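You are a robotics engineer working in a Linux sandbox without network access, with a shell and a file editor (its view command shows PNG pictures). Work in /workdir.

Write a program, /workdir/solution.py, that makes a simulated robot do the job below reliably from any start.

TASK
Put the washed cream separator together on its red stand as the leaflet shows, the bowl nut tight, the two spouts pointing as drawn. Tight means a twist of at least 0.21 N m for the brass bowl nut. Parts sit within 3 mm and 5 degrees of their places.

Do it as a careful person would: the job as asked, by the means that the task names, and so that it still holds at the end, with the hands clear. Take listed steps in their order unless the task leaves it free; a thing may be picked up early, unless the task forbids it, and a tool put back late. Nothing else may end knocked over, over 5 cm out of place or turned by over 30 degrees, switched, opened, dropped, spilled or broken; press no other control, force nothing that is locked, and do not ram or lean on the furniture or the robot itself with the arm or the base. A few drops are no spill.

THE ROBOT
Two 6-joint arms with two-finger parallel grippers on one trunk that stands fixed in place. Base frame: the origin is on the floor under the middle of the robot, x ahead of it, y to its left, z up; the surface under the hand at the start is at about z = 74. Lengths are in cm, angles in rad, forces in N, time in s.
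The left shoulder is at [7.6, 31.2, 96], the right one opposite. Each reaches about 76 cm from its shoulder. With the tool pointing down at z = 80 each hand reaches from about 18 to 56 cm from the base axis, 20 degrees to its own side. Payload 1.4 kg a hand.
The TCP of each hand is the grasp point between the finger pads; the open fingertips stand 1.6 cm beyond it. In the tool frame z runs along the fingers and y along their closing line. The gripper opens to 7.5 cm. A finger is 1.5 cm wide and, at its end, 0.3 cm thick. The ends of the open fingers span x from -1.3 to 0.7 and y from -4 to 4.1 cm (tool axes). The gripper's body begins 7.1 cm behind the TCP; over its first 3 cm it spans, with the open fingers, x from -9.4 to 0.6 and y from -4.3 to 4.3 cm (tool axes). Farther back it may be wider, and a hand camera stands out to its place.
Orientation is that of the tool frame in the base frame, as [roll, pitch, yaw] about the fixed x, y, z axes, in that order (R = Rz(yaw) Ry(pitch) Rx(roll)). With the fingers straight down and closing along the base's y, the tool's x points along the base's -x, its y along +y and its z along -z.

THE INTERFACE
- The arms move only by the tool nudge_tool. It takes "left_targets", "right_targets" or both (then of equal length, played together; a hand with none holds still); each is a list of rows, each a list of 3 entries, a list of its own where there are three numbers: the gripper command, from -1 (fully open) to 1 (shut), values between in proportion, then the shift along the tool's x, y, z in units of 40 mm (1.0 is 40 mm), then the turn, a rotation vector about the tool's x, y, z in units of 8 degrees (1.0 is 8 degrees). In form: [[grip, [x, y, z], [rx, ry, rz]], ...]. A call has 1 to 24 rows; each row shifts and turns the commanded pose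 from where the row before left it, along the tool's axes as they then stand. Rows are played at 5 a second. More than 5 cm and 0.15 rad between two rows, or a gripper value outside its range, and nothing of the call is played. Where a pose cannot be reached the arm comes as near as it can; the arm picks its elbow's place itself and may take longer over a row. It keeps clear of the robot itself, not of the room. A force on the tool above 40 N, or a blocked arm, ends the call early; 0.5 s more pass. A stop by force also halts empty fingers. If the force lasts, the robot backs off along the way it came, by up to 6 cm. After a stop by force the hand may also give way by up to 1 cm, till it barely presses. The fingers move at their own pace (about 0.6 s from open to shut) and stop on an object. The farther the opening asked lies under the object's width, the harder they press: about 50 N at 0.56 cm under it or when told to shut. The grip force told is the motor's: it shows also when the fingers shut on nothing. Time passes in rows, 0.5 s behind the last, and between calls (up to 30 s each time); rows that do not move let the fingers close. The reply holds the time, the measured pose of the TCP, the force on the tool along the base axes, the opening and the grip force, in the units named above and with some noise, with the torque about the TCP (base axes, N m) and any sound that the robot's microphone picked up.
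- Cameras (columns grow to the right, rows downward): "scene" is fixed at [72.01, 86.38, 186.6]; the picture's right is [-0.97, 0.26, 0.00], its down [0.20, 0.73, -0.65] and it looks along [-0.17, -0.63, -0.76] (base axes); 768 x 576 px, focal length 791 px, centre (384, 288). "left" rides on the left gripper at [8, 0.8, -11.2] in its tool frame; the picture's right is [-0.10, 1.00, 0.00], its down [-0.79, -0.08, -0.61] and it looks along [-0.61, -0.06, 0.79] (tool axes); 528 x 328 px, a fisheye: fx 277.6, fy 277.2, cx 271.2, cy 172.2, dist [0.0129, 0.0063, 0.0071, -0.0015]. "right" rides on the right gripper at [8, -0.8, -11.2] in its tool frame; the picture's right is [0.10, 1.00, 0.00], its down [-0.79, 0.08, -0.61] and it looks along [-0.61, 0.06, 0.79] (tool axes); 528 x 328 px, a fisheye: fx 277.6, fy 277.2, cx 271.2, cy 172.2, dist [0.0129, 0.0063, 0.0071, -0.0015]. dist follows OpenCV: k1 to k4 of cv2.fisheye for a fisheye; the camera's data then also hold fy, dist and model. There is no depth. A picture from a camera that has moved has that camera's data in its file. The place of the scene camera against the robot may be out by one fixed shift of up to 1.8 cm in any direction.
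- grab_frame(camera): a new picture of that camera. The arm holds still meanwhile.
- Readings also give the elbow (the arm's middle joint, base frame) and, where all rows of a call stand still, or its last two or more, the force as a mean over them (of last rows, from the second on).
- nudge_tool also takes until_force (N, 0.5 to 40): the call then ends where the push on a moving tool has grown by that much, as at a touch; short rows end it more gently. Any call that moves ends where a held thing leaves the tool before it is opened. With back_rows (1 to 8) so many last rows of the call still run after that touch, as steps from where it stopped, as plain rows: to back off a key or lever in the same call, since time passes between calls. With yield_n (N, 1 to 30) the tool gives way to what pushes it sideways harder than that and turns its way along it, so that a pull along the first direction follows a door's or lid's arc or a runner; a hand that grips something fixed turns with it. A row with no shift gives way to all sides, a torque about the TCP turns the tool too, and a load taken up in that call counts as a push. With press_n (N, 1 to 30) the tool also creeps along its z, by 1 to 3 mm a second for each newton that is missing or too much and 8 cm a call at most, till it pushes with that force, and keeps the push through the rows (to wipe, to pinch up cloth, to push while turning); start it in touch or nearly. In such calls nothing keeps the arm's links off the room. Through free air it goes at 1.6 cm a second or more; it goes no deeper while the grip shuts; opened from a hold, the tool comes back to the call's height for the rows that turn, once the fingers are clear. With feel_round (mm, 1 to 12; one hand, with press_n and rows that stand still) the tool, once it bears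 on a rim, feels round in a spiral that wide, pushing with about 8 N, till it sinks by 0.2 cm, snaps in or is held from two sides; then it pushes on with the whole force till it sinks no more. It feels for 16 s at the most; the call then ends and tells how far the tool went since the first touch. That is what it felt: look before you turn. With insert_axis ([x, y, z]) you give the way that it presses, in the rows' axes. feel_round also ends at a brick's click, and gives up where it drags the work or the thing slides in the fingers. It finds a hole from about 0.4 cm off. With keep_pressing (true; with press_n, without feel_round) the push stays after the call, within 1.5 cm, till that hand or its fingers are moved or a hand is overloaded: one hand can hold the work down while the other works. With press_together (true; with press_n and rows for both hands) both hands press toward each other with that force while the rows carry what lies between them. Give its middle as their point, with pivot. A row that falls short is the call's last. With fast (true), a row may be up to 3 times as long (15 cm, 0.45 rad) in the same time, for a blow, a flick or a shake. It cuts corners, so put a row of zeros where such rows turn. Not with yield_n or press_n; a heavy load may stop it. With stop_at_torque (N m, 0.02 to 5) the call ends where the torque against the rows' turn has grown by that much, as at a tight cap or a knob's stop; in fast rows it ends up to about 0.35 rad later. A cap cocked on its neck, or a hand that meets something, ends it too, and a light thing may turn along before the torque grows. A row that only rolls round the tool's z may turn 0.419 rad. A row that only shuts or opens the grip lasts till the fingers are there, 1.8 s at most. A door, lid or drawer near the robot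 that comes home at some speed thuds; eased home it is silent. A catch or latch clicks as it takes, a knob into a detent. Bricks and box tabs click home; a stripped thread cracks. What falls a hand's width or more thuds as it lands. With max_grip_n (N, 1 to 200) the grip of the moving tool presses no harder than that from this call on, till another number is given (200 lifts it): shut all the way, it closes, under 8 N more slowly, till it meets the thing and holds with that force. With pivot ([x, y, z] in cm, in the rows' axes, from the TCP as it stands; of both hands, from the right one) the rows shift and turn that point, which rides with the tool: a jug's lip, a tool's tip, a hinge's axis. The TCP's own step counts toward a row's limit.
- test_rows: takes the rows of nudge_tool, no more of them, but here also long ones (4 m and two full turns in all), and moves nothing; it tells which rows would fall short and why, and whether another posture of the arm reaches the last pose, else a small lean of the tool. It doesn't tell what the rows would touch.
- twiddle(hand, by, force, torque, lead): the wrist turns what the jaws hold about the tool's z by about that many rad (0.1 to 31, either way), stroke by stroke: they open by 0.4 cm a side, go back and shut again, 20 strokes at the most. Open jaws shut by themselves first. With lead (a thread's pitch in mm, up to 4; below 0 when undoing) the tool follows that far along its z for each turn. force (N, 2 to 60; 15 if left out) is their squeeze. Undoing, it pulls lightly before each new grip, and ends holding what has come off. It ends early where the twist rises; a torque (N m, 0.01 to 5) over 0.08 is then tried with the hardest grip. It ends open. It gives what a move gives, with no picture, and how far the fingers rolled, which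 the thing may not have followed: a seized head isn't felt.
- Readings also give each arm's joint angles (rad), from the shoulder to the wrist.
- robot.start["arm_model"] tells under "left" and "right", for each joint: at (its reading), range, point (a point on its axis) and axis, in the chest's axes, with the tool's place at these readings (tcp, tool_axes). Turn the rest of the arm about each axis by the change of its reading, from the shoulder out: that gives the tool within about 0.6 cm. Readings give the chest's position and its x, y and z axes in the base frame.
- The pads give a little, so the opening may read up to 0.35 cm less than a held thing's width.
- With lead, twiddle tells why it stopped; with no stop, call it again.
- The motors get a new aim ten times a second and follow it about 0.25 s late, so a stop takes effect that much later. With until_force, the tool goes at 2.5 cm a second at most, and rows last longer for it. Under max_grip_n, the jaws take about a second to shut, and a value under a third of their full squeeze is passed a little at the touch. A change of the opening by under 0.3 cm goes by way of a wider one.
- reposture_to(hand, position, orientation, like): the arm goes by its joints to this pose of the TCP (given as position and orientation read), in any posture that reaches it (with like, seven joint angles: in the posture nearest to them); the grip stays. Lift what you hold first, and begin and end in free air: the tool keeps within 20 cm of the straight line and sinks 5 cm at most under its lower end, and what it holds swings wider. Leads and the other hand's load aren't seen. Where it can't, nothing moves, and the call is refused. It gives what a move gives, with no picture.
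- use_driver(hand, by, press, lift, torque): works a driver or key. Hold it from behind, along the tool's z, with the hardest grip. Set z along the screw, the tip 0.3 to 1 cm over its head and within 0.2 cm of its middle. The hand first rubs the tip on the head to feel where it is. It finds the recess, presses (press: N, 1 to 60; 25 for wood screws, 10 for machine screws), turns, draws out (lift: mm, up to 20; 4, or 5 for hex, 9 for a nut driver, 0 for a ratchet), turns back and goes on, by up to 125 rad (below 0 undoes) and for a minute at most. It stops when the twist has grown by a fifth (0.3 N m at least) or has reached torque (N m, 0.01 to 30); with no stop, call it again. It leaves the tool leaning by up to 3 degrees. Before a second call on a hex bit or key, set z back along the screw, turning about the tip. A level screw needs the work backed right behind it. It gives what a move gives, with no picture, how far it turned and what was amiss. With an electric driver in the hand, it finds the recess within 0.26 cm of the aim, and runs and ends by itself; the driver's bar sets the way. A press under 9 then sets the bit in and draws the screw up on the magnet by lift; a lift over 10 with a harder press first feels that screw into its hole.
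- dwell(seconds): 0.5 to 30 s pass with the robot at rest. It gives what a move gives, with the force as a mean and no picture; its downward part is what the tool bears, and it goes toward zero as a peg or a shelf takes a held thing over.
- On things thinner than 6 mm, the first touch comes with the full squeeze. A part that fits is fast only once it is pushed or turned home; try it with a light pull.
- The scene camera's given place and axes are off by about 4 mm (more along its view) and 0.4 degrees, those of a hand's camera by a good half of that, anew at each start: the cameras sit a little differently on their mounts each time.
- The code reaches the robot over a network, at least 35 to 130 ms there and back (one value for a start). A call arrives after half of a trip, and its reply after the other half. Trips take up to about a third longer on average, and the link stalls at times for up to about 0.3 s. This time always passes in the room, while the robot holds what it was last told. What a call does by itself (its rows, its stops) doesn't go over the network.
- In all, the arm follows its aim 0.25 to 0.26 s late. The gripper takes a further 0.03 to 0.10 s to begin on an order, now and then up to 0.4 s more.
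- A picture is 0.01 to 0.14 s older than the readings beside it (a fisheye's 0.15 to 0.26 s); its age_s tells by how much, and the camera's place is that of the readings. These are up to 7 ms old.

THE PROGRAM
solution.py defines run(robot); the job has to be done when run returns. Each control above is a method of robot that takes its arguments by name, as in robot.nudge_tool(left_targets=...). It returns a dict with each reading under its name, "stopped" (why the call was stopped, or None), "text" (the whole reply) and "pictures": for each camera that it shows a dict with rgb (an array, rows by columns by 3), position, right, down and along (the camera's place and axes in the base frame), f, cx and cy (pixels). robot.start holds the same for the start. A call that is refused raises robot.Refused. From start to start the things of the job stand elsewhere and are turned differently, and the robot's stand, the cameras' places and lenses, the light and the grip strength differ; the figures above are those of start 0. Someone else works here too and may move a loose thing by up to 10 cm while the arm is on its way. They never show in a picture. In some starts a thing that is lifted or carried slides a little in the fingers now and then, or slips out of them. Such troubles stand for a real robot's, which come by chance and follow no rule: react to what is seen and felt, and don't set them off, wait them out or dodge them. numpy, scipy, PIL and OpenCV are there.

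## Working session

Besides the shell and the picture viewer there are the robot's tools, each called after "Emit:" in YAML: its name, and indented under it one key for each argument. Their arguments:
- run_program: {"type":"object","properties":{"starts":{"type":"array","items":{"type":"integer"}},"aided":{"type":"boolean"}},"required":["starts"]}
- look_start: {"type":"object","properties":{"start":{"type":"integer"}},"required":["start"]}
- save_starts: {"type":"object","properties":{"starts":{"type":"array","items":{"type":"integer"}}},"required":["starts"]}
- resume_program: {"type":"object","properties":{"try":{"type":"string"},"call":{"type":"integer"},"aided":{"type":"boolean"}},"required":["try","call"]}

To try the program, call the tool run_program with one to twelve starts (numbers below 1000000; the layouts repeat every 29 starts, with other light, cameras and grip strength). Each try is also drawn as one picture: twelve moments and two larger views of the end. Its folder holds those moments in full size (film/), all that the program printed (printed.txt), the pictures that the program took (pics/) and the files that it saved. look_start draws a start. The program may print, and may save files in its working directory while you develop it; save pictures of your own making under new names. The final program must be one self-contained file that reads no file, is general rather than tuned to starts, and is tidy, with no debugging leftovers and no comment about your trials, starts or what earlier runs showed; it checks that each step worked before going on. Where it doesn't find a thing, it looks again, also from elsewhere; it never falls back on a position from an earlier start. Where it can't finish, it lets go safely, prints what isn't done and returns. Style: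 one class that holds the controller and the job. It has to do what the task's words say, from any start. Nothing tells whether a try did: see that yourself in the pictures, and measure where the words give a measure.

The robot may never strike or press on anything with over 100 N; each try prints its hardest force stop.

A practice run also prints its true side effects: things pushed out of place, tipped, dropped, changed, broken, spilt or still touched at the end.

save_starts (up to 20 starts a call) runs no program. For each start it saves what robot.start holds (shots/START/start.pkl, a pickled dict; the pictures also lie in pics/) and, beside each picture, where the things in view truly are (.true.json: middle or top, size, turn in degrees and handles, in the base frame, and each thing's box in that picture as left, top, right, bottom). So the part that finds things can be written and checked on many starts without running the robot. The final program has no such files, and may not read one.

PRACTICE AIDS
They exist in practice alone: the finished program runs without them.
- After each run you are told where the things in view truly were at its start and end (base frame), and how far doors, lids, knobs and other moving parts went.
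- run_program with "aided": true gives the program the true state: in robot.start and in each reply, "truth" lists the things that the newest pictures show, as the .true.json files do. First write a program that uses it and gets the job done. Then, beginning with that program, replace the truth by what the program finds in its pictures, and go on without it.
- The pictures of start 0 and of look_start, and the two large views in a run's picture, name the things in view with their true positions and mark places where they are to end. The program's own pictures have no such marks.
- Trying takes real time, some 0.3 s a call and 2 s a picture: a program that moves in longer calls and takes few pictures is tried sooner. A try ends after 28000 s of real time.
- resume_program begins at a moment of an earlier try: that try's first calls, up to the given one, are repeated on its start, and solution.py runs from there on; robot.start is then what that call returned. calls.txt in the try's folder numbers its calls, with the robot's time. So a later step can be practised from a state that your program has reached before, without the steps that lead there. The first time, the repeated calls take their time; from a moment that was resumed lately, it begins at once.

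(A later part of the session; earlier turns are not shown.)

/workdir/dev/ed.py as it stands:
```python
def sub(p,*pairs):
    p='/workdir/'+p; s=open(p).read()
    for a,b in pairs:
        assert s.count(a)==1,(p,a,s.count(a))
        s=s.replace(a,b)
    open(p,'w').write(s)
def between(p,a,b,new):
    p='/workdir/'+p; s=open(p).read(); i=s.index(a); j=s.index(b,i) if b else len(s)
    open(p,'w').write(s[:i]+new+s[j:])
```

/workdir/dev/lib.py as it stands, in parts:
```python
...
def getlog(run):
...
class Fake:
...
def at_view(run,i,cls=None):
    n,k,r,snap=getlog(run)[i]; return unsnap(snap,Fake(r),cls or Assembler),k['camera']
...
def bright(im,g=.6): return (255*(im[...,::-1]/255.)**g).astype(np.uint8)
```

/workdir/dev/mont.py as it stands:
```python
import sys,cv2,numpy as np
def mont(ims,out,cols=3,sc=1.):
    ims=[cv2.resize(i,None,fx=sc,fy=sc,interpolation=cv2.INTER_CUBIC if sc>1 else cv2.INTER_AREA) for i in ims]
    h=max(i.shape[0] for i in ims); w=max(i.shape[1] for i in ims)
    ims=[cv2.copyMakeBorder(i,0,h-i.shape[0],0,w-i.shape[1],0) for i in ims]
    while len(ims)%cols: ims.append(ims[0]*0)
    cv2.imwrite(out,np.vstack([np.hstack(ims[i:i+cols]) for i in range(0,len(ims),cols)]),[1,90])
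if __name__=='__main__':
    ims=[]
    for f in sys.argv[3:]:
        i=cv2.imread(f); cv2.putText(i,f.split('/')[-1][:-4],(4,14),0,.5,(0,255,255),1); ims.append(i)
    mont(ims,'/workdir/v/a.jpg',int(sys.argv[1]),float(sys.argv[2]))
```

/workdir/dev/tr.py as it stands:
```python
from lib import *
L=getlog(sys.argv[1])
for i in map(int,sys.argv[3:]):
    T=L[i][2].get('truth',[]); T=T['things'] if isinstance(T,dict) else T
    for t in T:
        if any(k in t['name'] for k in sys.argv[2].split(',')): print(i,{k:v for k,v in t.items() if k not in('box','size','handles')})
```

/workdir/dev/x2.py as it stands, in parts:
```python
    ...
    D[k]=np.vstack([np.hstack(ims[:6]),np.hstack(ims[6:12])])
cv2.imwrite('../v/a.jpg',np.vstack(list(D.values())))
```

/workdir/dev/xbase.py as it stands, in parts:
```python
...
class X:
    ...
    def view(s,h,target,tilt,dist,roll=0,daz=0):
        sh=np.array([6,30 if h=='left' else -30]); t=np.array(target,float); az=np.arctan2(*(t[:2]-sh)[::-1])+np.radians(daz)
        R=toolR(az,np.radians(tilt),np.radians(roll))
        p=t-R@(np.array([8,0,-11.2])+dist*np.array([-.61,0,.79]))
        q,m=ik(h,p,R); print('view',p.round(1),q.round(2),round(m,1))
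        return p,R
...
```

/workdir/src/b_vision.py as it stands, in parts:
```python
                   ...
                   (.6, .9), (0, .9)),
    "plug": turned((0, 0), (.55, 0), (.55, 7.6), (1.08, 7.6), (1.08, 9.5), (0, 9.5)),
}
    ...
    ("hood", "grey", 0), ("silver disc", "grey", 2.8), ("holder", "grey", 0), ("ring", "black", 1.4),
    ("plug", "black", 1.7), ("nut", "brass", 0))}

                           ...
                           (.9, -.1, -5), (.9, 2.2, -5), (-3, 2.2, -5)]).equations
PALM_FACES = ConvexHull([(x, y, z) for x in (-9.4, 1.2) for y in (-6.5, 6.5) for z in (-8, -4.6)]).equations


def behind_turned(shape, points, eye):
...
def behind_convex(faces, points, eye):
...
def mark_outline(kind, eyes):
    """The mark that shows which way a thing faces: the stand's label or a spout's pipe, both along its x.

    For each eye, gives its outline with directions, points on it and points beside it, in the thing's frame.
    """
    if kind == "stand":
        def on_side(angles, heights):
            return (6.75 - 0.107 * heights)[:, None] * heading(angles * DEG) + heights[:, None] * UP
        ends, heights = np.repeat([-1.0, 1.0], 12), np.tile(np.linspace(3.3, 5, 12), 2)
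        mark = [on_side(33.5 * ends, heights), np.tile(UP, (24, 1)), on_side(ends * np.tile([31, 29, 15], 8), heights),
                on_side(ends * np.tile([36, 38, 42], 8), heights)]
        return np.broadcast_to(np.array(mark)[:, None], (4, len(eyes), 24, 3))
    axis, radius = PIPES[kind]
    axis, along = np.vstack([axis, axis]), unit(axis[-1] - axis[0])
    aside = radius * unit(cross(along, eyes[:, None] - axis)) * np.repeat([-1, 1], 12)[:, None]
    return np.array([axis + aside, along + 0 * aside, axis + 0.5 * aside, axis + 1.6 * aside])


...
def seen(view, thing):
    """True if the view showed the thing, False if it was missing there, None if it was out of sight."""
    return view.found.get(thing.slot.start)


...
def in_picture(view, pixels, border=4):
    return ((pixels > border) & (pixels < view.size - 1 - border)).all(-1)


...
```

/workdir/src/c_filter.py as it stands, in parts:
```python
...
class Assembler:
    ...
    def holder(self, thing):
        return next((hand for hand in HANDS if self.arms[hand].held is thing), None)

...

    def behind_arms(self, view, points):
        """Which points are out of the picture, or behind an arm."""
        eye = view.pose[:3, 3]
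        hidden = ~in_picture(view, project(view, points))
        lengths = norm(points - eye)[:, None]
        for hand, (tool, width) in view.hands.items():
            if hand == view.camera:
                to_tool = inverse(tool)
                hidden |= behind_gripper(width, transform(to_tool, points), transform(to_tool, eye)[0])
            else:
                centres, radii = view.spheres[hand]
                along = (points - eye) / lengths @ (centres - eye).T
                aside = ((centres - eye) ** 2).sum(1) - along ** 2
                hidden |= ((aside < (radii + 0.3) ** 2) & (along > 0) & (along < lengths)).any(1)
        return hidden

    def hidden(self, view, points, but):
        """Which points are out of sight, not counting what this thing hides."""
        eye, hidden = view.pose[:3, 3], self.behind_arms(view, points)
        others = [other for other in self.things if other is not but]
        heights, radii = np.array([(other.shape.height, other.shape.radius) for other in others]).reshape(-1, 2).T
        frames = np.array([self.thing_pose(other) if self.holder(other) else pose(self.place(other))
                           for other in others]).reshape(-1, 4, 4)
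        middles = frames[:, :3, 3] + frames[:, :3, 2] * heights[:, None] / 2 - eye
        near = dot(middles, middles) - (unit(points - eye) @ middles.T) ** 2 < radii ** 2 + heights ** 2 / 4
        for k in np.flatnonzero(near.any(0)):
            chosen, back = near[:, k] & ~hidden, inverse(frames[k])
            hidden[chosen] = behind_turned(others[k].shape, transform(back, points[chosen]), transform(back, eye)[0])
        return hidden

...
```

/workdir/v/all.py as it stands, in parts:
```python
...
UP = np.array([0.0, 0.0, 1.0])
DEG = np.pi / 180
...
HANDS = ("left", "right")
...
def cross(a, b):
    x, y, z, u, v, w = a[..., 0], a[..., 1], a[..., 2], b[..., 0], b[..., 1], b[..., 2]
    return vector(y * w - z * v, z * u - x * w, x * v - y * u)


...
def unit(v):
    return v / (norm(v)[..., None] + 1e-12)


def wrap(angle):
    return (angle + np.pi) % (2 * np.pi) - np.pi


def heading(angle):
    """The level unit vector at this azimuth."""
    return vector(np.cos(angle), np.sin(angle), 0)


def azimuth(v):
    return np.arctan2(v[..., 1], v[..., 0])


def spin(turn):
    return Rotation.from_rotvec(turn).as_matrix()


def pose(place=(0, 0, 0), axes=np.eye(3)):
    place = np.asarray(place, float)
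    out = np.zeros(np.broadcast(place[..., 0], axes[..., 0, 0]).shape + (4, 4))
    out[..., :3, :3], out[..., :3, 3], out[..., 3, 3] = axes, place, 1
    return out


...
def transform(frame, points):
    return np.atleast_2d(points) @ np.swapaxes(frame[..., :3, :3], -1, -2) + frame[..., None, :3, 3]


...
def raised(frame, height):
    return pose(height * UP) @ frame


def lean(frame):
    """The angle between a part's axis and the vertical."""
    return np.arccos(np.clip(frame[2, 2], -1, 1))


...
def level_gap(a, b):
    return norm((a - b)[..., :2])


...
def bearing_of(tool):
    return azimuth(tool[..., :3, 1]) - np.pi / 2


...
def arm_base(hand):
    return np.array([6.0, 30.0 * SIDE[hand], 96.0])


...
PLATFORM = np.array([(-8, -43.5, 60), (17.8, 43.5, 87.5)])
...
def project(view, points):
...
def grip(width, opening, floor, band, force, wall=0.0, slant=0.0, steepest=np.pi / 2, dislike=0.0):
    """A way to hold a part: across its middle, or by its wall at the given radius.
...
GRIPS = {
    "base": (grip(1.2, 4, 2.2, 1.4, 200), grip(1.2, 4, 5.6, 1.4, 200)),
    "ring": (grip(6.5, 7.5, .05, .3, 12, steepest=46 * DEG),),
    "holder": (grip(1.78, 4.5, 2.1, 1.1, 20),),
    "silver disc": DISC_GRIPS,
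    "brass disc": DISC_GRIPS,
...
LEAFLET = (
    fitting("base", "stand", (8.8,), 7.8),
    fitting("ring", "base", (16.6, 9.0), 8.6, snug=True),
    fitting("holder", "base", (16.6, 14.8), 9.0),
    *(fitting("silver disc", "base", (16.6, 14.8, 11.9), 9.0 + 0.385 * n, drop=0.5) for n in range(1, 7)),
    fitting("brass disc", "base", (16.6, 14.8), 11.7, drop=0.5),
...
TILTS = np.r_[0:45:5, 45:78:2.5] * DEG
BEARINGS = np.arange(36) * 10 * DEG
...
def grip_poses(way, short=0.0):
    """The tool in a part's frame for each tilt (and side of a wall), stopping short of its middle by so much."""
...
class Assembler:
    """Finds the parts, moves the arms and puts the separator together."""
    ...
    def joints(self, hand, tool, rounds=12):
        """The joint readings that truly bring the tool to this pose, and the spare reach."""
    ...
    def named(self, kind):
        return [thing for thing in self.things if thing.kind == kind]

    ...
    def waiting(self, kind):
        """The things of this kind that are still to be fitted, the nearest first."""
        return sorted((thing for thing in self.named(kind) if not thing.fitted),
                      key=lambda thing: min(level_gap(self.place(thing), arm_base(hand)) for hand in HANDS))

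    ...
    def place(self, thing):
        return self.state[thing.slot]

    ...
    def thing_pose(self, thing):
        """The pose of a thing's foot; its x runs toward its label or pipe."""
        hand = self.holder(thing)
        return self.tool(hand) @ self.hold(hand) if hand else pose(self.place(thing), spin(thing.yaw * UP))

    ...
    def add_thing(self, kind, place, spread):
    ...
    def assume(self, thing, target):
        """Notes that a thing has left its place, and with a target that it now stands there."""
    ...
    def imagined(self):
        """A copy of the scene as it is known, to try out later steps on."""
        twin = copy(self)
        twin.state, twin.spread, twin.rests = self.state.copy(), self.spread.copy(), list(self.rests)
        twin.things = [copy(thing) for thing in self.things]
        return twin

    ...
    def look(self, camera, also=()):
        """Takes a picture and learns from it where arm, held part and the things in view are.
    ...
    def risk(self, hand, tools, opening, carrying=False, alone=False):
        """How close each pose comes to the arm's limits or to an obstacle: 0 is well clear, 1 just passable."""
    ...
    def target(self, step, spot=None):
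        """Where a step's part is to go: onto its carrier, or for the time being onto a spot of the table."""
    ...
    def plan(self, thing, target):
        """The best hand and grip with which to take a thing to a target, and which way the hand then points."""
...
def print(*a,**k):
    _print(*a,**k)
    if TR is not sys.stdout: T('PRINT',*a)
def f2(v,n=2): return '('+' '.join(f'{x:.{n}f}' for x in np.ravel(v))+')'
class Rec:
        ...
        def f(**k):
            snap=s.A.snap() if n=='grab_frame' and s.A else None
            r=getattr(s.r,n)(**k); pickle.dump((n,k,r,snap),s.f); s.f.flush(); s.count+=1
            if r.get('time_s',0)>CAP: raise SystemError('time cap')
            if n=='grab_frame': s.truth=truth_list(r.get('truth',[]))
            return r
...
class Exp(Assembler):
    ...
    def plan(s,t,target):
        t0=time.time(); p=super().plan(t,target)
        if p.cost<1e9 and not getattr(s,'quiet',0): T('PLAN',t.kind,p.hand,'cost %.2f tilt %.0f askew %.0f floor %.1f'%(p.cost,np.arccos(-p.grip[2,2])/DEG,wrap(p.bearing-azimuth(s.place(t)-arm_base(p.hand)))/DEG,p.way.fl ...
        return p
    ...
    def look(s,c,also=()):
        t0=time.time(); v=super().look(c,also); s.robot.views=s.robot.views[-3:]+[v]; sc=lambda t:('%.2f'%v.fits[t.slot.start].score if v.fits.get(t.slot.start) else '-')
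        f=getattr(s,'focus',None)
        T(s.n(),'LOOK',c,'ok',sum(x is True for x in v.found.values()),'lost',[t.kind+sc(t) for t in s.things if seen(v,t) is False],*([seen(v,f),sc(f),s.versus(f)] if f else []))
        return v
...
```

```bash
cd /workdir/dev; cat > p3.py <<'E'
from lib import *
from multiprocessing import Pool
LAY=pickle.load(open('../v/layouts.pkl','rb'))
def build(s):
    S=pickle.load(open(f'../shots/{s}/start.pkl','rb')); R=Fake(S); R.start=S; A=Assembler(R)
    o=list(LAY[s])
    if not any(k=='stand' for k,_,_ in o): o.append(('stand',np.array({25:(48,-2,74.),2:(48,-7,74.),4:(48,-2,74),23:(53,3,74)}[s],float),np.pi))
    for k,p,a in o:
        t=A.add_thing(k,p,(.02,.02,.02)); t.yaw=a
        if k=='stand': t.yaw=3*np.pi/4 if s in(0,18,26) else np.pi
    return A
def one(s):
    A=build(s); later=A.imagined(); out=f'{s}: '
    for step in LEAFLET:
        for t in later.waiting(step.kind)[:1]:
            p=later.plan(t,later.target(step))
            if p.cost>1.8:
                tool=pose(later.place(t),spin(p.bearing*UP))@p.approach; q,sp=later.joints(p.hand,tool)
                out+=f'\n    {t.kind}{f2(later.place(t)[:2],0)} {p.hand} cost {p.cost:.1f} tilt {np.arccos(-p.grip[2,2])/DEG:.0f} short {(p.grip-p.approach)[0,3]:.1f} askew {wrap(p.bearing-azimuth(later.place(t)-arm_base(p.hand)))/DEG:.0f} elbow {q[2]:.2f} spare {sp:.1f} pickrisk {later.risk(p.hand,tool[None],p.way.opening,alone=True)[0]:.2f}'
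            later.assume(t,later.target(step))
    return out
if __name__=='__main__':
    with Pool(2) as p:
        for o in p.map(one,[int(a) for a in sys.argv[1:]] or range(29)): print(o)
E
time python p3.py
```

```text
multiprocessing.pool.RemoteTraceback: 
"""
Traceback (most recent call last):
  File "/workdir/dev/p3.py", line 18, in one
    tool=pose(later.place(t),spin(p.bearing*UP))@p.approach; q,sp=later.joints(p.hand,tool)
                                  ^^^^^^^^^
AttributeError: 'types.SimpleNamespace' object has no attribute 'bearing'
"""

The above exception was the direct cause of the following exception:

Traceback (most recent call last):
  File "/workdir/dev/p3.py", line 24, in <module>
    for o in p.map(one,[int(a) for a in sys.argv[1:]] or range(29)): print(o)
             ~~~~~^^^^^^^^^^^^^^^^^^^^^^^^^^^^^^^^^^^^^^^^^^^^^^^^^
AttributeError: 'types.SimpleNamespace' object has no attribute 'bearing'

real	1m55.563s
user	3m22.638s
sys	0m5.551s
```

```bash
cd /workdir/dev; sed -i 's/if p.cost>1.8:/if 1e9>p.cost>1.8:/' p3.py; time python p3.py
```

```text
0: 
    white spout(77 3) left cost 4.2 tilt 70 short 0.0 askew -19 elbow 0.27 spare 0.5 pickrisk 1.13
1: 
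2: 
    plug(45 -3) left cost 33.0 tilt 78 short 0.0 askew 1 elbow 2.06 spare 25.1 pickrisk 2.30
3: 
4: 
5: 
6: 
    chamber(74 2) right cost 14.6 tilt 60 short 1.0 askew -16 elbow 0.06 spare -0.5 pickrisk 1.57
7: 
8: 
9: 
10: 
    float(72 4) right cost 20.0 tilt 60 short 0.0 askew 3 elbow 0.06 spare -1.2 pickrisk 1.83
11: 
12: 
    white spout(82 39) left cost 15.0 tilt 72 short 0.0 askew 33 elbow 0.06 spare -0.8 pickrisk 1.57
13: 
    float(72 2) right cost 15.1 tilt 58 short 0.0 askew 4 elbow 0.06 spare -1.2 pickrisk 1.62
14: 
15: 
16: 
    float(66 -1) left cost 23.3 tilt 40 short 0.0 askew -3 elbow 0.06 spare -1.2 pickrisk 1.93
17: 
18: 
    white spout(81 -36) right cost 4.2 tilt 70 short 0.0 askew 25 elbow 0.31 spare 0.6 pickrisk 1.11
19: 
20: 
    float(58 1) right cost 20.2 tilt 60 short 0.0 askew 60 elbow 0.60 spare 2.3 pickrisk 1.83
21: 
22: 
23: 
24: 
25: 
26: 
    holder(20 -28) right cost 4.5 tilt 0 short 0.0 askew -37 elbow 2.48 spare 34.8 pickrisk 1.15
27: 
28: 
real	2m11.330s
user	3m52.310s
sys	0m6.562s
```

```bash
cd /workdir/dev; cat > p4.py <<'E'
from p3 import *
def one(a):
    s,kind=a; A=build(s); t=A.named(kind)[0]; P=A.place(t); w0=GRIPS[kind][0]; H=t.shape.height; out=[]
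    for depth,short,opening in product((H-w0.floor,1.05,.75),(0,1,2,3,4),(w0.opening,3,4.5)):
        way=grip(.32,opening,H-depth,depth*.6,200,wall=5.64); best=(9,)
        for h in HANDS:
            if level_gap(P,arm_base(h))>82: continue
            g=grip_poses(way,short); tools=pose(P,spin(BEARINGS[:,None]*UP)[:,None])@g
            r=np.maximum(A.risk(h,tools,opening,alone=True),A.risk(h,raised(tools,3),opening,alone=True)); b,i=np.unravel_index(r.argmin(),r.shape)
            q,sp=A.joints(h,tools[b,i]); best=min(best,(r.min(),h,np.resize(TILTS,len(g))[i]/DEG,wrap(BEARINGS[b]-azimuth(P-arm_base(h)))/DEG,q[2],sp))
        out.append((best[0],'depth %.2f short %d open %.1f: risk %.2f %s tilt %.0f askew %.0f elbow %.2f spare %.1f'%(depth,short,opening,*best)))
    return f'{s} {kind}\n  '+'\n  '.join(o[1] for o in sorted(out)[:9])
if __name__=='__main__':
    with Pool(2) as p:
        for o in p.map(one,[(6,'chamber'),(12,'white spout'),(0,'white spout'),(18,'white spout')]): print(o)
E
time python p4.py; sed -n '/STEP white/,/LOWER white/p' ../runs/027_start12/trace.txt | cut -c1-170 | head -24
```

```text
6 chamber
  depth 0.75 short 4 open 4.5: risk 0.73 right tilt 58 askew -16 elbow 0.53 spare 1.8
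  depth 0.75 short 3 open 3.0: risk 0.74 right tilt 60 askew -26 elbow 0.45 spare 1.3
  depth 0.75 short 3 open 4.5: risk 0.74 right tilt 60 askew -26 elbow 0.45 spare 1.3
  depth 0.75 short 4 open 3.0: risk 0.74 right tilt 58 askew -16 elbow 0.53 spare 1.8
  depth 1.05 short 3 open 3.0: risk 0.78 right tilt 60 askew -26 elbow 0.43 spare 1.2
  depth 1.05 short 3 open 4.5: risk 0.78 right tilt 60 askew -26 elbow 0.43 spare 1.2
  depth 0.75 short 3 open 2.0: risk 0.83 left tilt 58 askew -8 elbow 0.42 spare 1.1
  depth 0.75 short 2 open 2.0: risk 0.95 left tilt 63 askew -8 elbow 0.45 spare 1.3
  depth 0.75 short 2 open 3.0: risk 0.95 left tilt 63 askew -8 elbow 0.45 spare 1.3
12 white spout
  depth 0.75 short 3 open 4.5: risk 0.55 left tilt 68 askew 13 elbow 0.54 spare 1.9
  depth 0.75 short 2 open 3.0: risk 0.67 left tilt 70 askew -17 elbow 0.49 spare 1.5
  depth 0.75 short 2 open 4.5: risk 0.67 left tilt 70 askew -17 elbow 0.49 spare 1.5
  depth 0.75 short 3 open 3.0: risk 0.67 left tilt 68 askew -7 elbow 0.51 spare 1.7
  depth 1.05 short 2 open 4.5: risk 0.74 left tilt 70 askew -17 elbow 0.45 spare 1.3
  depth 1.05 short 3 open 4.5: risk 0.83 left tilt 65 askew 13 elbow 0.43 spare 1.2
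  depth 0.75 short 1 open 1.5: risk 0.85 left tilt 72 askew -17 elbow 0.40 spare 1.0
  depth 0.75 short 1 open 3.0: risk 0.85 left tilt 72 askew -17 elbow 0.40 spare 1.0
  depth 0.75 short 1 open 4.5: risk 0.85 left tilt 72 askew -17 elbow 0.40 spare 1.0
0 white spout
  depth 0.75 short 2 open 4.5: risk 0.38 left tilt 70 askew -9 elbow 0.62 spare 2.5
  depth 0.75 short 3 open 4.5: risk 0.40 left tilt 68 askew 21 elbow 0.67 spare 2.9
  depth 0.75 short 2 open 3.0: risk 0.46 left tilt 68 askew -19 elbow 0.58 spare 2.2
  depth 1.05 short 2 open 4.5: risk 0.50 left tilt 70 askew -9 elbow 0.59 spare 2.2
  depth 0.75 short 1 open 3.0: risk 0.58 left tilt 70 askew -19 elbow 0.53 spare 1.8
  depth 0.75 short 1 open 4.5: risk 0.58 left tilt 70 askew -19 elbow 0.53 spare 1.8
  depth 0.75 short 1 open 1.5: risk 0.58 left tilt 70 askew -19 elbow 0.53 spare 1.8
  depth 0.75 short 3 open 3.0: risk 0.60 left tilt 63 askew -19 elbow 0.53 spare 1.8
  depth 1.05 short 3 open 4.5: risk 0.64 left tilt 63 askew -19 elbow 0.51 spare 1.7
18 white spout
  depth 0.75 short 2 open 4.5: risk 0.27 right tilt 70 askew 15 elbow 0.67 spare 2.9
  depth 0.75 short 3 open 4.5: risk 0.33 right tilt 65 askew 15 elbow 0.65 spare 2.7
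  depth 0.75 short 2 open 3.0: risk 0.40 right tilt 68 askew 15 elbow 0.61 spare 2.4
  depth 1.05 short 2 open 4.5: risk 0.45 right tilt 68 askew 15 elbow 0.59 spare 2.2
  depth 0.75 short 1 open 3.0: risk 0.52 right tilt 70 askew 15 elbow 0.56 spare 2.0
  depth 0.75 short 1 open 4.5: risk 0.52 right tilt 70 askew 15 elbow 0.56 spare 2.0
  depth 0.75 short 3 open 3.0: risk 0.58 right tilt 63 askew 15 elbow 0.57 spare 2.1
  depth 0.75 short 1 open 1.5: risk 0.58 right tilt 70 askew 15 elbow 0.56 spare 2.0
  depth 1.05 short 3 open 4.5: risk 0.58 right tilt 63 askew 15 elbow 0.56 spare 2.0
STEP white spout t 1094
PLAN white spout left cost 19.78 tilt 70 askew 23 floor 5.1 (-1.4 5.6 6.1) 0.5s
617 LOOK scene ok 7 lost [] True 0.72 nut(57.53 7.84 89.11) TRUE(0.37 0.16 -0.01) tilt0 yaw91.0 base(57.9 8.0 81.8) t0 y74.0
    route risk 1.61 legs 3 top 90 0.4s
619   l travel (78.0 43.2 83.6) miss (1.47 0.60 2.58) (1.0 -3.1 0.5) F(4 1 -2) Tz0.03/0.0 w1.42 g0.2 
620 LOOK left ok 1 lost [] True 0.50 white spout(82.34 39.03 74.02) yaw-146.4±0.5 TRUE(-0.28 0.46 -0.02) tilt0 yaw-146.0
    route risk 1.63 legs 3 top 84 1.4s
621   l travel (78.4 43.1 83.6) miss (0.78 0.65 2.77) (1.2 -3.1 0.6) F(-1 0 0) Tz-0.04/-0.01 w1.41 g0.0 
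622 LOOK left ok 1 lost [] True 0.40 white spout(82.35 39.03 74.02) yaw-146.4±0.5 TRUE(-2.24 1.28 -0.02) tilt0 yaw-135.0
    route risk 1.64 legs 3 top 84 0.9s
623   l travel (78.4 43.1 83.6) miss (0.91 0.50 2.54) (1.2 -2.9 0.3) F(-3 -1 1) Tz-0.03/0.02 w1.41 g0.0 
624 LOOK left ok 0 lost ['white spout0.16'] False 0.16 white spout(82.35 39.03 74.02) yaw-146.4±0.5 TRUE(-2.98 1.62 -0.02) tilt0 yaw-131.0
625 LOOK scene ok 9 lost ['white spout0.21'] False 0.21 white spout(82.35 39.02 74.02) yaw-146.4±0.5 TRUE(-2.98 1.63 -0.02) tilt0 yaw-131.0
PRINT Trying again: the white spout is not where it was.
    route risk 1.58 legs 3 top 101 0.6s
627   l travel (35.7 17.3 101.0) miss (0.08 -0.03 -0.43) (0.8 1.2 0.1) F(-3 2 -1) Tz0.06/-0.03 w1.41 g0.0 
628 LOOK left ok 7 lost [] None - white spout(82.35 39.02 74.02) yaw-146.4±0.5 TRUE(-5.80 1.87 -0.02) tilt0 yaw-123.0
    route risk 0.00 legs 1 top 101 0.1s
629   l travel (20.2 7.1 101.0) miss (0.06 -0.18 -0.18) (1.0 0.9 0.7) F(0 0 -0) Tz-0.03/-0.02 w1.41 g0.1 
630 LOOK left ok 9 lost [] None - white spout(82.35 39.01 74.02) yaw-146.4±0.5 TRUE(-5.79 1.88 -0.02) tilt0 yaw-123.0
    route risk 0.77 legs 1 top 101 0.1s
631   l travel (30.8 19.4 101.0) miss (-0.07 -0.12 -0.38) (0.8 0.9 0.7) F(-3 0 -2) Tz0.02/0.04 w1.41 g0.0 
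632 LOOK left ok 2 lost [] None - white spout(82.35 39.01 74.02) yaw-146.4±0.5 TRUE(-5.79 1.88 -0.02) tilt0 yaw-123.0
    route risk 0.77 legs 1 top 101 0.1s
real	0m22.101s
user	0m25.812s
sys	0m0.933s
```

```bash
cd /workdir/dev; python tr.py 027_start3 stopper 675 682 | cut -c1-250; python - <<'E'
from lib import *
L=getlog('027_start3')
for t in L[675][2]['truth']['things'] if isinstance(L[675][2]['truth'],dict) else L[675][2]['truth']:
    if 'stopper' in t['name'] or 'tank' in t['name']: print(t)
ims=[]
for run,i in (('027_start3',675),('027_start10',677),('027_start10',707),('027_start12',942)):
    A,c=at_view(run,i); v=A.look(c); t=A.named('plug')[0]; F=A.thing_pose(t).copy()
    x=[q for q in A.robot.truth if q[0]=='plug'][0]; print(F[:3,3],x[1],v.pose[:3,3]-F[:3,3]); F[2,3]=x[1][2]
    u=project(v,transform(F,np.array([[0,0,7.5]])))[0].astype(int); S=7; x0,y0=max(u[0]-34,0),max(u[1]-60,0)
    im=cv2.resize(bright(v.rgb,.5)[y0:y0+110,x0:x0+68],None,fx=S,fy=S,interpolation=cv2.INTER_CUBIC)
    side=unit(cross(UP,v.pose[:3,3]-F[:3,3]))
    for z in np.arange(6,10.1,.5):
        for r in(-1.5,1.5):
            p=((project(v,F[:3,3]+z*UP+r*side)-[x0,y0]+.5)*S).astype(int); cv2.circle(im,tuple(map(int,p)),2,(0,0,255),-1)
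            if r>0: cv2.putText(im,'%.1f'%z,(int(p[0])+4,int(p[1])+4),0,.4,(0,0,255))
    ims.append(cv2.copyMakeBorder(im,0,110*S-im.shape[0],0,68*S-im.shape[1],0))
cv2.imwrite('../v/a.jpg',np.hstack(ims))
E
```

```text
675 {'name': 'black tank stopper', 'centre': [43.7, 14.4, 80.1], 'yaw': -88.0, 'tilt': 0, 'foot_top_z': [75.4, 84.9]}
682 {'name': 'black tank stopper', 'centre': [43.6, 14.4, 83.5], 'yaw': -88.0, 'tilt': 1, 'foot_top_z': [78.7, 88.2]}
{'name': 'milk tank', 'centre': [53.1, 3.0, 97.6], 'size': [17.0, 17.0, 8.5], 'yaw': -62.0, 'tilt': 0, 'foot_top_z': [93.4, 101.9]}
{'name': 'black tank stopper', 'centre': [43.7, 14.4, 80.1], 'size': [2.2, 2.2, 9.5], 'yaw': -88.0, 'tilt': 0, 'foot_top_z': [75.4, 84.9]}
[43.25 13.87 75.6 ] [43.7 14.4 75.4] [-13.55   5.82  12.32]
[44.92 19.54 75.57] [45.  19.5 75.4] [-13.46   5.06  12.96]
[52.88  8.06 94.31] [53.1  8.  94.4] [-18.29  10.54  17.26]
[50.67 19.92 75.58] [50.7 20.1 75.4] [-14.1    3.03  11.58]
```

View /workdir/v/a.jpg

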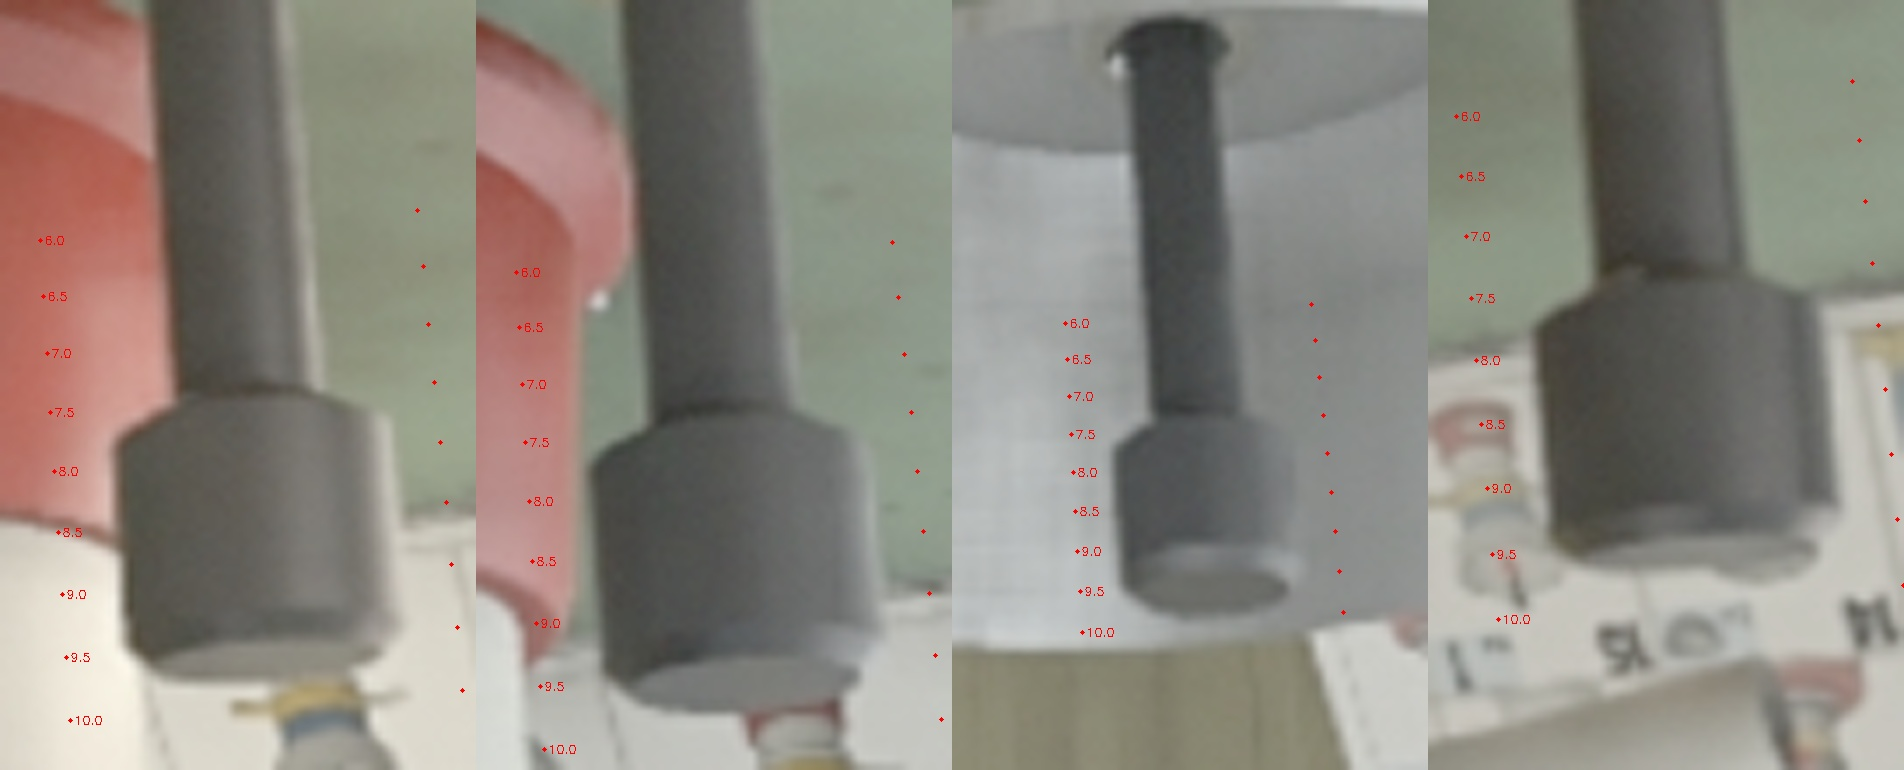

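```bash
cd /workdir/dev; cat > e1.py <<'E'
from ed import *
sub('../src/b_vision.py',
('(.55, 7.6), (1.08, 7.6), (1.08, 9.5), (0, 9.5)','(.55, 7.4), (1.1, 7.7), (1.1, 9.3), (.9, 9.5), (0, 9.5)'),
('("plug", "black", 1.7)','("plug", "black", 1.4)'),
('(6.75 - 0.107 * heights)','(6.55 - 0.121 * heights)'),
('on_side(33.5 * ends, heights), np.tile(UP, (24, 1)), on_side(ends * np.tile([31, 29, 15], 8), heights)','on_side(34.4 * ends, heights), np.tile(UP, (24, 1)), on_side(ends * np.tile([32, 30, 15], 8), heights)'),
('np.tile([36, 38, 42], 8)','np.tile([37, 39, 43], 8)'),
('''(-8, -4.6)]).equations
''','''(-8, -4.6)]).equations
PLATFORM_FACES = ConvexHull(list(product(*PLATFORM.T))).equations
'''),
)
sub('../src/c_filter.py',
('''        """Which points are out of the picture, or behind an arm."""
        eye = view.pose[:3, 3]
        hidden = ~in_picture(view, project(view, points))
''','''        """Which points are out of the picture, or behind the robot."""
        eye = view.pose[:3, 3]
        hidden = ~in_picture(view, project(view, points)) | behind_convex(PLATFORM_FACES, points, eye)
'''),
('def behind_arms','def behind_robot'),('self.behind_arms','self.behind_robot'),
)
sub('../src/d_find.py',('self.behind_arms','self.behind_robot'))
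E
python e1.py; cat > g1.py <<'E'
from lib import *
from multiprocessing import Pool
# chained replay of the looks while the plug is held
def one(s):
    run=f'027_start{s}'; L=getlog(run); out=[f'== {s}']; st=None; first=None
    idx=[]
    for i,(n,k,r,snap) in enumerate(L):
        if n=='grab_frame' and snap and i>len(L)-80:
            A,c=at_view(run,i)
            if any(A.arms[h].held and A.arms[h].held.kind=='plug' for h in HANDS): idx.append(i)
    for i in idx:
        A,c=at_view(run,i); p=A.named('plug')[0]; tk=A.named('tank')[0]; h=A.holder(p)
        if st is not None and len(st[0])==len(A.state): A.state,A.spread=st
        v=A.look(c); st=A.state,A.spread; F=A.thing_pose(p); f=v.fits.get(p.slot.start)
        tr={q[0]:q for q in A.robot.truth}; o=f'{i} {c:5s} z{F[2,3]:.1f} lean {lean(F)/DEG:.1f} '+(f'sc {f.score:.2f} n{f.points} sur{f.surprise:.0f} good {f.good}' if f else '-')+f' tank {seen(v,tk)}'
        if 'plug' in tr and 'tank' in tr:
            mid=transform(F,4.75*UP)[0]; e=(mid-A.place(tk))-(np.r_[tr['plug'][1][:2],tr['plug'][1][2]+4.75]-tr['tank'][1]); b=heading(bearing_of(A.tool(h)))
            o+=f' | err along {e@b:.2f} side {e@cross(UP,b):.2f} z {e[2]:.2f} truetilt {tr["plug"][3]["tilt"]}'
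        out.append(o)
    return '\n'.join(out)
if __name__=='__main__':
    with Pool(2) as p:
        for o in p.map(one,(3,10,12,16,18,20,28)): print(o)
E
time python g1.py
```

```text
== 3
682 left  z78.9 lean 0.9 sc 0.72 n115 sur4 good True tank None | err along 0.46 side 0.08 z 0.03 truetilt 1
683 scene z78.9 lean 0.9 - tank True | err along 0.36 side 0.11 z 0.03 truetilt 1
685 left  z104.2 lean 1.2 sc 0.65 n133 sur11 good True tank True | err along 0.79 side -0.18 z 0.12 truetilt 1
686 scene z104.2 lean 1.2 - tank True | err along 0.77 side -0.18 z 0.12 truetilt 1
688 left  z102.2 lean 1.1 sc 0.61 n134 sur2 good True tank True | err along 0.87 side -0.09 z 0.19 truetilt 1
689 scene z102.2 lean 1.1 - tank True | err along 0.86 side -0.09 z 0.19 truetilt 1
693 left  z96.8 lean 0.7 sc 0.61 n100 sur1 good True tank True | err along 0.94 side -0.13 z 0.15 truetilt 2
694 scene z96.8 lean 0.7 - tank True | err along 0.94 side -0.13 z 0.15 truetilt 2
702 left  z94.8 lean 0.8 - tank True | err along 0.48 side -0.09 z 0.22 truetilt 3
703 scene z94.8 lean 0.8 - tank True | err along 0.49 side -0.09 z 0.22 truetilt 3
== 10
682 left  z78.8 lean 1.4 sc 0.73 n118 sur6 good True tank None | err along 0.34 side -0.06 z 0.10 truetilt 0
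683 scene z78.8 lean 1.4 - tank True | err along 0.36 side -0.07 z 0.09 truetilt 0
685 left  z103.8 lean 1.0 sc 0.61 n116 sur3 good True tank True | err along 0.54 side 0.03 z 0.11 truetilt 1
686 scene z103.8 lean 1.0 - tank True | err along 0.55 side 0.03 z 0.11 truetilt 1
688 left  z102.3 lean 1.5 sc 0.64 n118 sur1 good True tank True | err along 0.55 side -0.02 z 0.10 truetilt 2
689 scene z102.3 lean 1.5 - tank True | err along 0.56 side -0.02 z 0.09 truetilt 2
692 left  z96.8 lean 1.6 sc 0.69 n99 sur1 good True tank True | err along 0.47 side 0.01 z 0.15 truetilt 3
693 scene z96.8 lean 1.7 - tank True | err along 0.48 side 0.01 z 0.15 truetilt 3
697 left  z94.8 lean 4.7 sc 0.54 n65 sur3 good True tank True | err along 0.07 side -0.09 z 0.34 truetilt 5
698 scene z94.9 lean 4.7 - tank True | err along 0.07 side -0.09 z 0.34 truetilt 5
== 12
948 left  z78.9 lean 1.2 sc 0.61 n137 sur1 good True tank None | err along 0.07 side 0.18 z 0.10 truetilt 1
949 scene z78.9 lean 1.2 - tank True | err along 0.08 side 0.16 z 0.09 truetilt 1
951 left  z104.6 lean 1.4 sc 0.60 n137 sur4 good True tank None | err along -0.11 side -0.12 z -0.18 truetilt 2
952 scene z104.6 lean 1.4 - tank True | err along -0.10 side -0.13 z -0.19 truetilt 2
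954 left  z102.6 lean 0.3 sc 0.59 n114 sur0 good True tank True | err along -0.19 side -0.04 z -0.02 truetilt 1
955 scene z102.6 lean 0.3 - tank True | err along -0.18 side -0.04 z -0.02 truetilt 1
961 left  z96.9 lean 0.8 sc 0.56 n127 sur3 good True tank True | err along -0.29 side 0.00 z -0.08 truetilt 1
962 scene z96.9 lean 0.8 - tank True | err along -0.29 side 0.00 z -0.08 truetilt 1
969 left  z95.8 lean 28.5 sc 0.45 n93 sur2 good True tank True | err along -2.38 side 0.11 z 0.26 truetilt 8
970 scene z95.7 lean 28.5 - tank True | err along -2.38 side 0.11 z 0.26 truetilt 8
977 left  z94.8 lean 0.7 - tank True | err along -1.09 side 0.28 z -0.52 truetilt 10
978 scene z94.8 lean 0.7 - tank True | err along -1.09 side 0.28 z -0.51 truetilt 10
== 16
780 left  z79.0 lean 1.3 sc 0.67 n131 sur1 good True tank None | err along 0.16 side 0.12 z 0.35 truetilt 0
781 scene z79.0 lean 1.3 - tank True | err along 0.08 side 0.09 z 0.33 truetilt 0
783 left  z104.1 lean 1.5 sc 0.68 n126 sur13 good True tank True | err along 0.42 side -0.07 z 0.26 truetilt 1
784 scene z104.1 lean 1.9 sc 0.73 n49 sur9 good True tank True | err along 0.11 side -0.09 z 0.27 truetilt 1
786 left  z101.8 lean 1.4 sc 0.68 n126 sur6 good True tank True | err along 0.34 side 0.04 z 0.22 truetilt 1
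787 scene z101.8 lean 1.3 sc 0.72 n50 sur10 good True tank True | err along 0.15 side 0.02 z 0.20 truetilt 1
791 left  z97.3 lean 0.5 sc 0.60 n106 sur3 good True tank True | err along 0.49 side -0.06 z 0.25 truetilt 2
792 scene z97.3 lean 0.3 sc 0.71 n49 sur16 good True tank True | err along 0.25 side -0.07 z 0.24 truetilt 2
799 left  z94.7 lean 0.0 - tank True | err along 0.24 side -0.13 z 0.14 truetilt 2
800 scene z94.7 lean 0.5 sc 0.72 n33 sur8 good True tank True | err along 0.16 side -0.14 z 0.14 truetilt 2
== 18
595 right z78.5 lean 1.4 sc 0.74 n108 sur6 good True tank None | err along 0.68 side 0.04 z -0.18 truetilt 0
596 scene z78.5 lean 1.4 - tank True | err along 0.69 side 0.03 z -0.19 truetilt 0
598 right z103.9 lean 1.1 sc 0.78 n108 sur2 good True tank True | err along 0.80 side 0.22 z -0.15 truetilt 1
599 scene z103.9 lean 1.1 - tank True | err along 0.80 side 0.22 z -0.16 truetilt 1
601 right z102.3 lean 0.5 sc 0.80 n105 sur0 good True tank True | err along 0.79 side 0.29 z -0.14 truetilt 2
602 scene z102.4 lean 0.5 - tank True | err along 0.79 side 0.29 z -0.14 truetilt 2
605 right z96.7 lean 0.8 sc 0.72 n109 sur1 good True tank True | err along 0.61 side 0.12 z -0.14 truetilt 2
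606 scene z96.7 lean 0.8 - tank True | err along 0.61 side 0.12 z -0.14 truetilt 2
610 right z94.7 lean 1.0 sc 0.74 n88 sur0 good True tank True | err along 0.53 side -0.00 z -0.14 truetilt 4
611 scene z94.7 lean 1.0 - tank True | err along 0.53 side -0.00 z -0.14 truetilt 4
== 20
724 left  z78.9 lean 0.9 sc 0.76 n118 sur2 good True tank None | err along 0.35 side 0.01 z 0.06 truetilt 0
725 scene z78.9 lean 0.9 - tank True | err along 0.35 side -0.00 z 0.05 truetilt 0
727 left  z103.8 lean 0.3 sc 0.74 n119 sur1 good True tank True | err along 0.33 side 0.05 z -0.02 truetilt 1
728 scene z103.8 lean 0.2 sc 0.76 n51 sur4 good True tank True | err along 0.18 side 0.01 z -0.01 truetilt 1
730 left  z102.1 lean 1.1 sc 0.76 n119 sur1 good True tank True | err along 0.31 side 0.02 z -0.03 truetilt 1
731 scene z102.1 lean 0.7 sc 0.79 n48 sur4 good True tank True | err along 0.22 side 0.01 z -0.03 truetilt 1
734 left  z96.7 lean 0.2 sc 0.73 n119 sur0 good True tank True | err along 0.19 side 0.03 z -0.01 truetilt 1
735 scene z96.7 lean 0.6 sc 0.79 n45 sur3 good True tank True | err along 0.10 side 0.01 z -0.02 truetilt 1
738 left  z94.6 lean 0.2 sc 0.72 n85 sur0 good True tank True | err along 0.16 side 0.10 z 0.01 truetilt 2
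739 scene z94.6 lean 0.2 - tank True | err along 0.16 side 0.10 z 0.01 truetilt 2
== 28
773 left  z78.6 lean 1.8 sc 0.58 n135 sur2 good True tank None | err along 0.25 side 0.06 z 0.02 truetilt 1
774 scene z78.6 lean 1.8 - tank True | err along 0.25 side 0.05 z 0.01 truetilt 1
776 left  z103.8 lean 1.3 sc 0.65 n111 sur1 good True tank True | err along 0.24 side -0.11 z 0.03 truetilt 2
777 scene z103.8 lean 1.8 sc 0.78 n47 sur3 good True tank True | err along 0.09 side -0.12 z 0.02 truetilt 2
779 left  z102.3 lean 1.7 sc 0.67 n127 sur19 good True tank True | err along 0.42 side 0.00 z 0.29 truetilt 1
780 scene z102.3 lean 2.9 sc 0.80 n40 sur6 good True tank True | err along 0.21 side -0.02 z 0.26 truetilt 1
785 left  z96.7 lean 1.1 sc 0.61 n94 sur6 good True tank True | err along 0.59 side -0.08 z 0.30 truetilt 2
786 scene z96.8 lean 1.1 - tank True | err along 0.59 side -0.08 z 0.30 truetilt 2
793 left  z94.7 lean 0.6 - tank True | err along 0.33 side -0.11 z 0.21 truetilt 5
794 scene z94.7 lean 0.6 - tank True | err along 0.33 side -0.11 z 0.21 truetilt 5Traceback (most recent call last):
  File "/workdir/dev/e1.py", line 2, in <module>
    sub('../src/b_vision.py',
    ~~~^^^^^^^^^^^^^^^^^^^^^^
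    ('(.55, 7.6), (1.08, 7.6), (1.08, 9.5), (0, 9.5)','(.55, 7.4), (1.1, 7.7), (1.1, 9.3), (.9, 9.5), (0, 9.5)'),
    ^^^^^^^^^^^^^^^^^^^^^^^^^^^^^^^^^^^^^^^^^^^^^^^^^^^^^^^^^^^^^^^^^^^^^^^^^^^^^^^^^^^^^^^^^^^^^^^^^^^^^^^^^^^^^
    ...<7 lines>...
    '''),
    ^^^^^
    )
    ^
  File "/workdir/dev/ed.py", line 2, in sub
    p='/workdir/'+p; s=open(p).read()
                       ~~~~^^^
FileNotFoundError: [Errno 2] No such file or directory: '/workdir/../src/b_vision.py'

real	0m39.098s
user	0m51.912s
sys	0m3.353s
```

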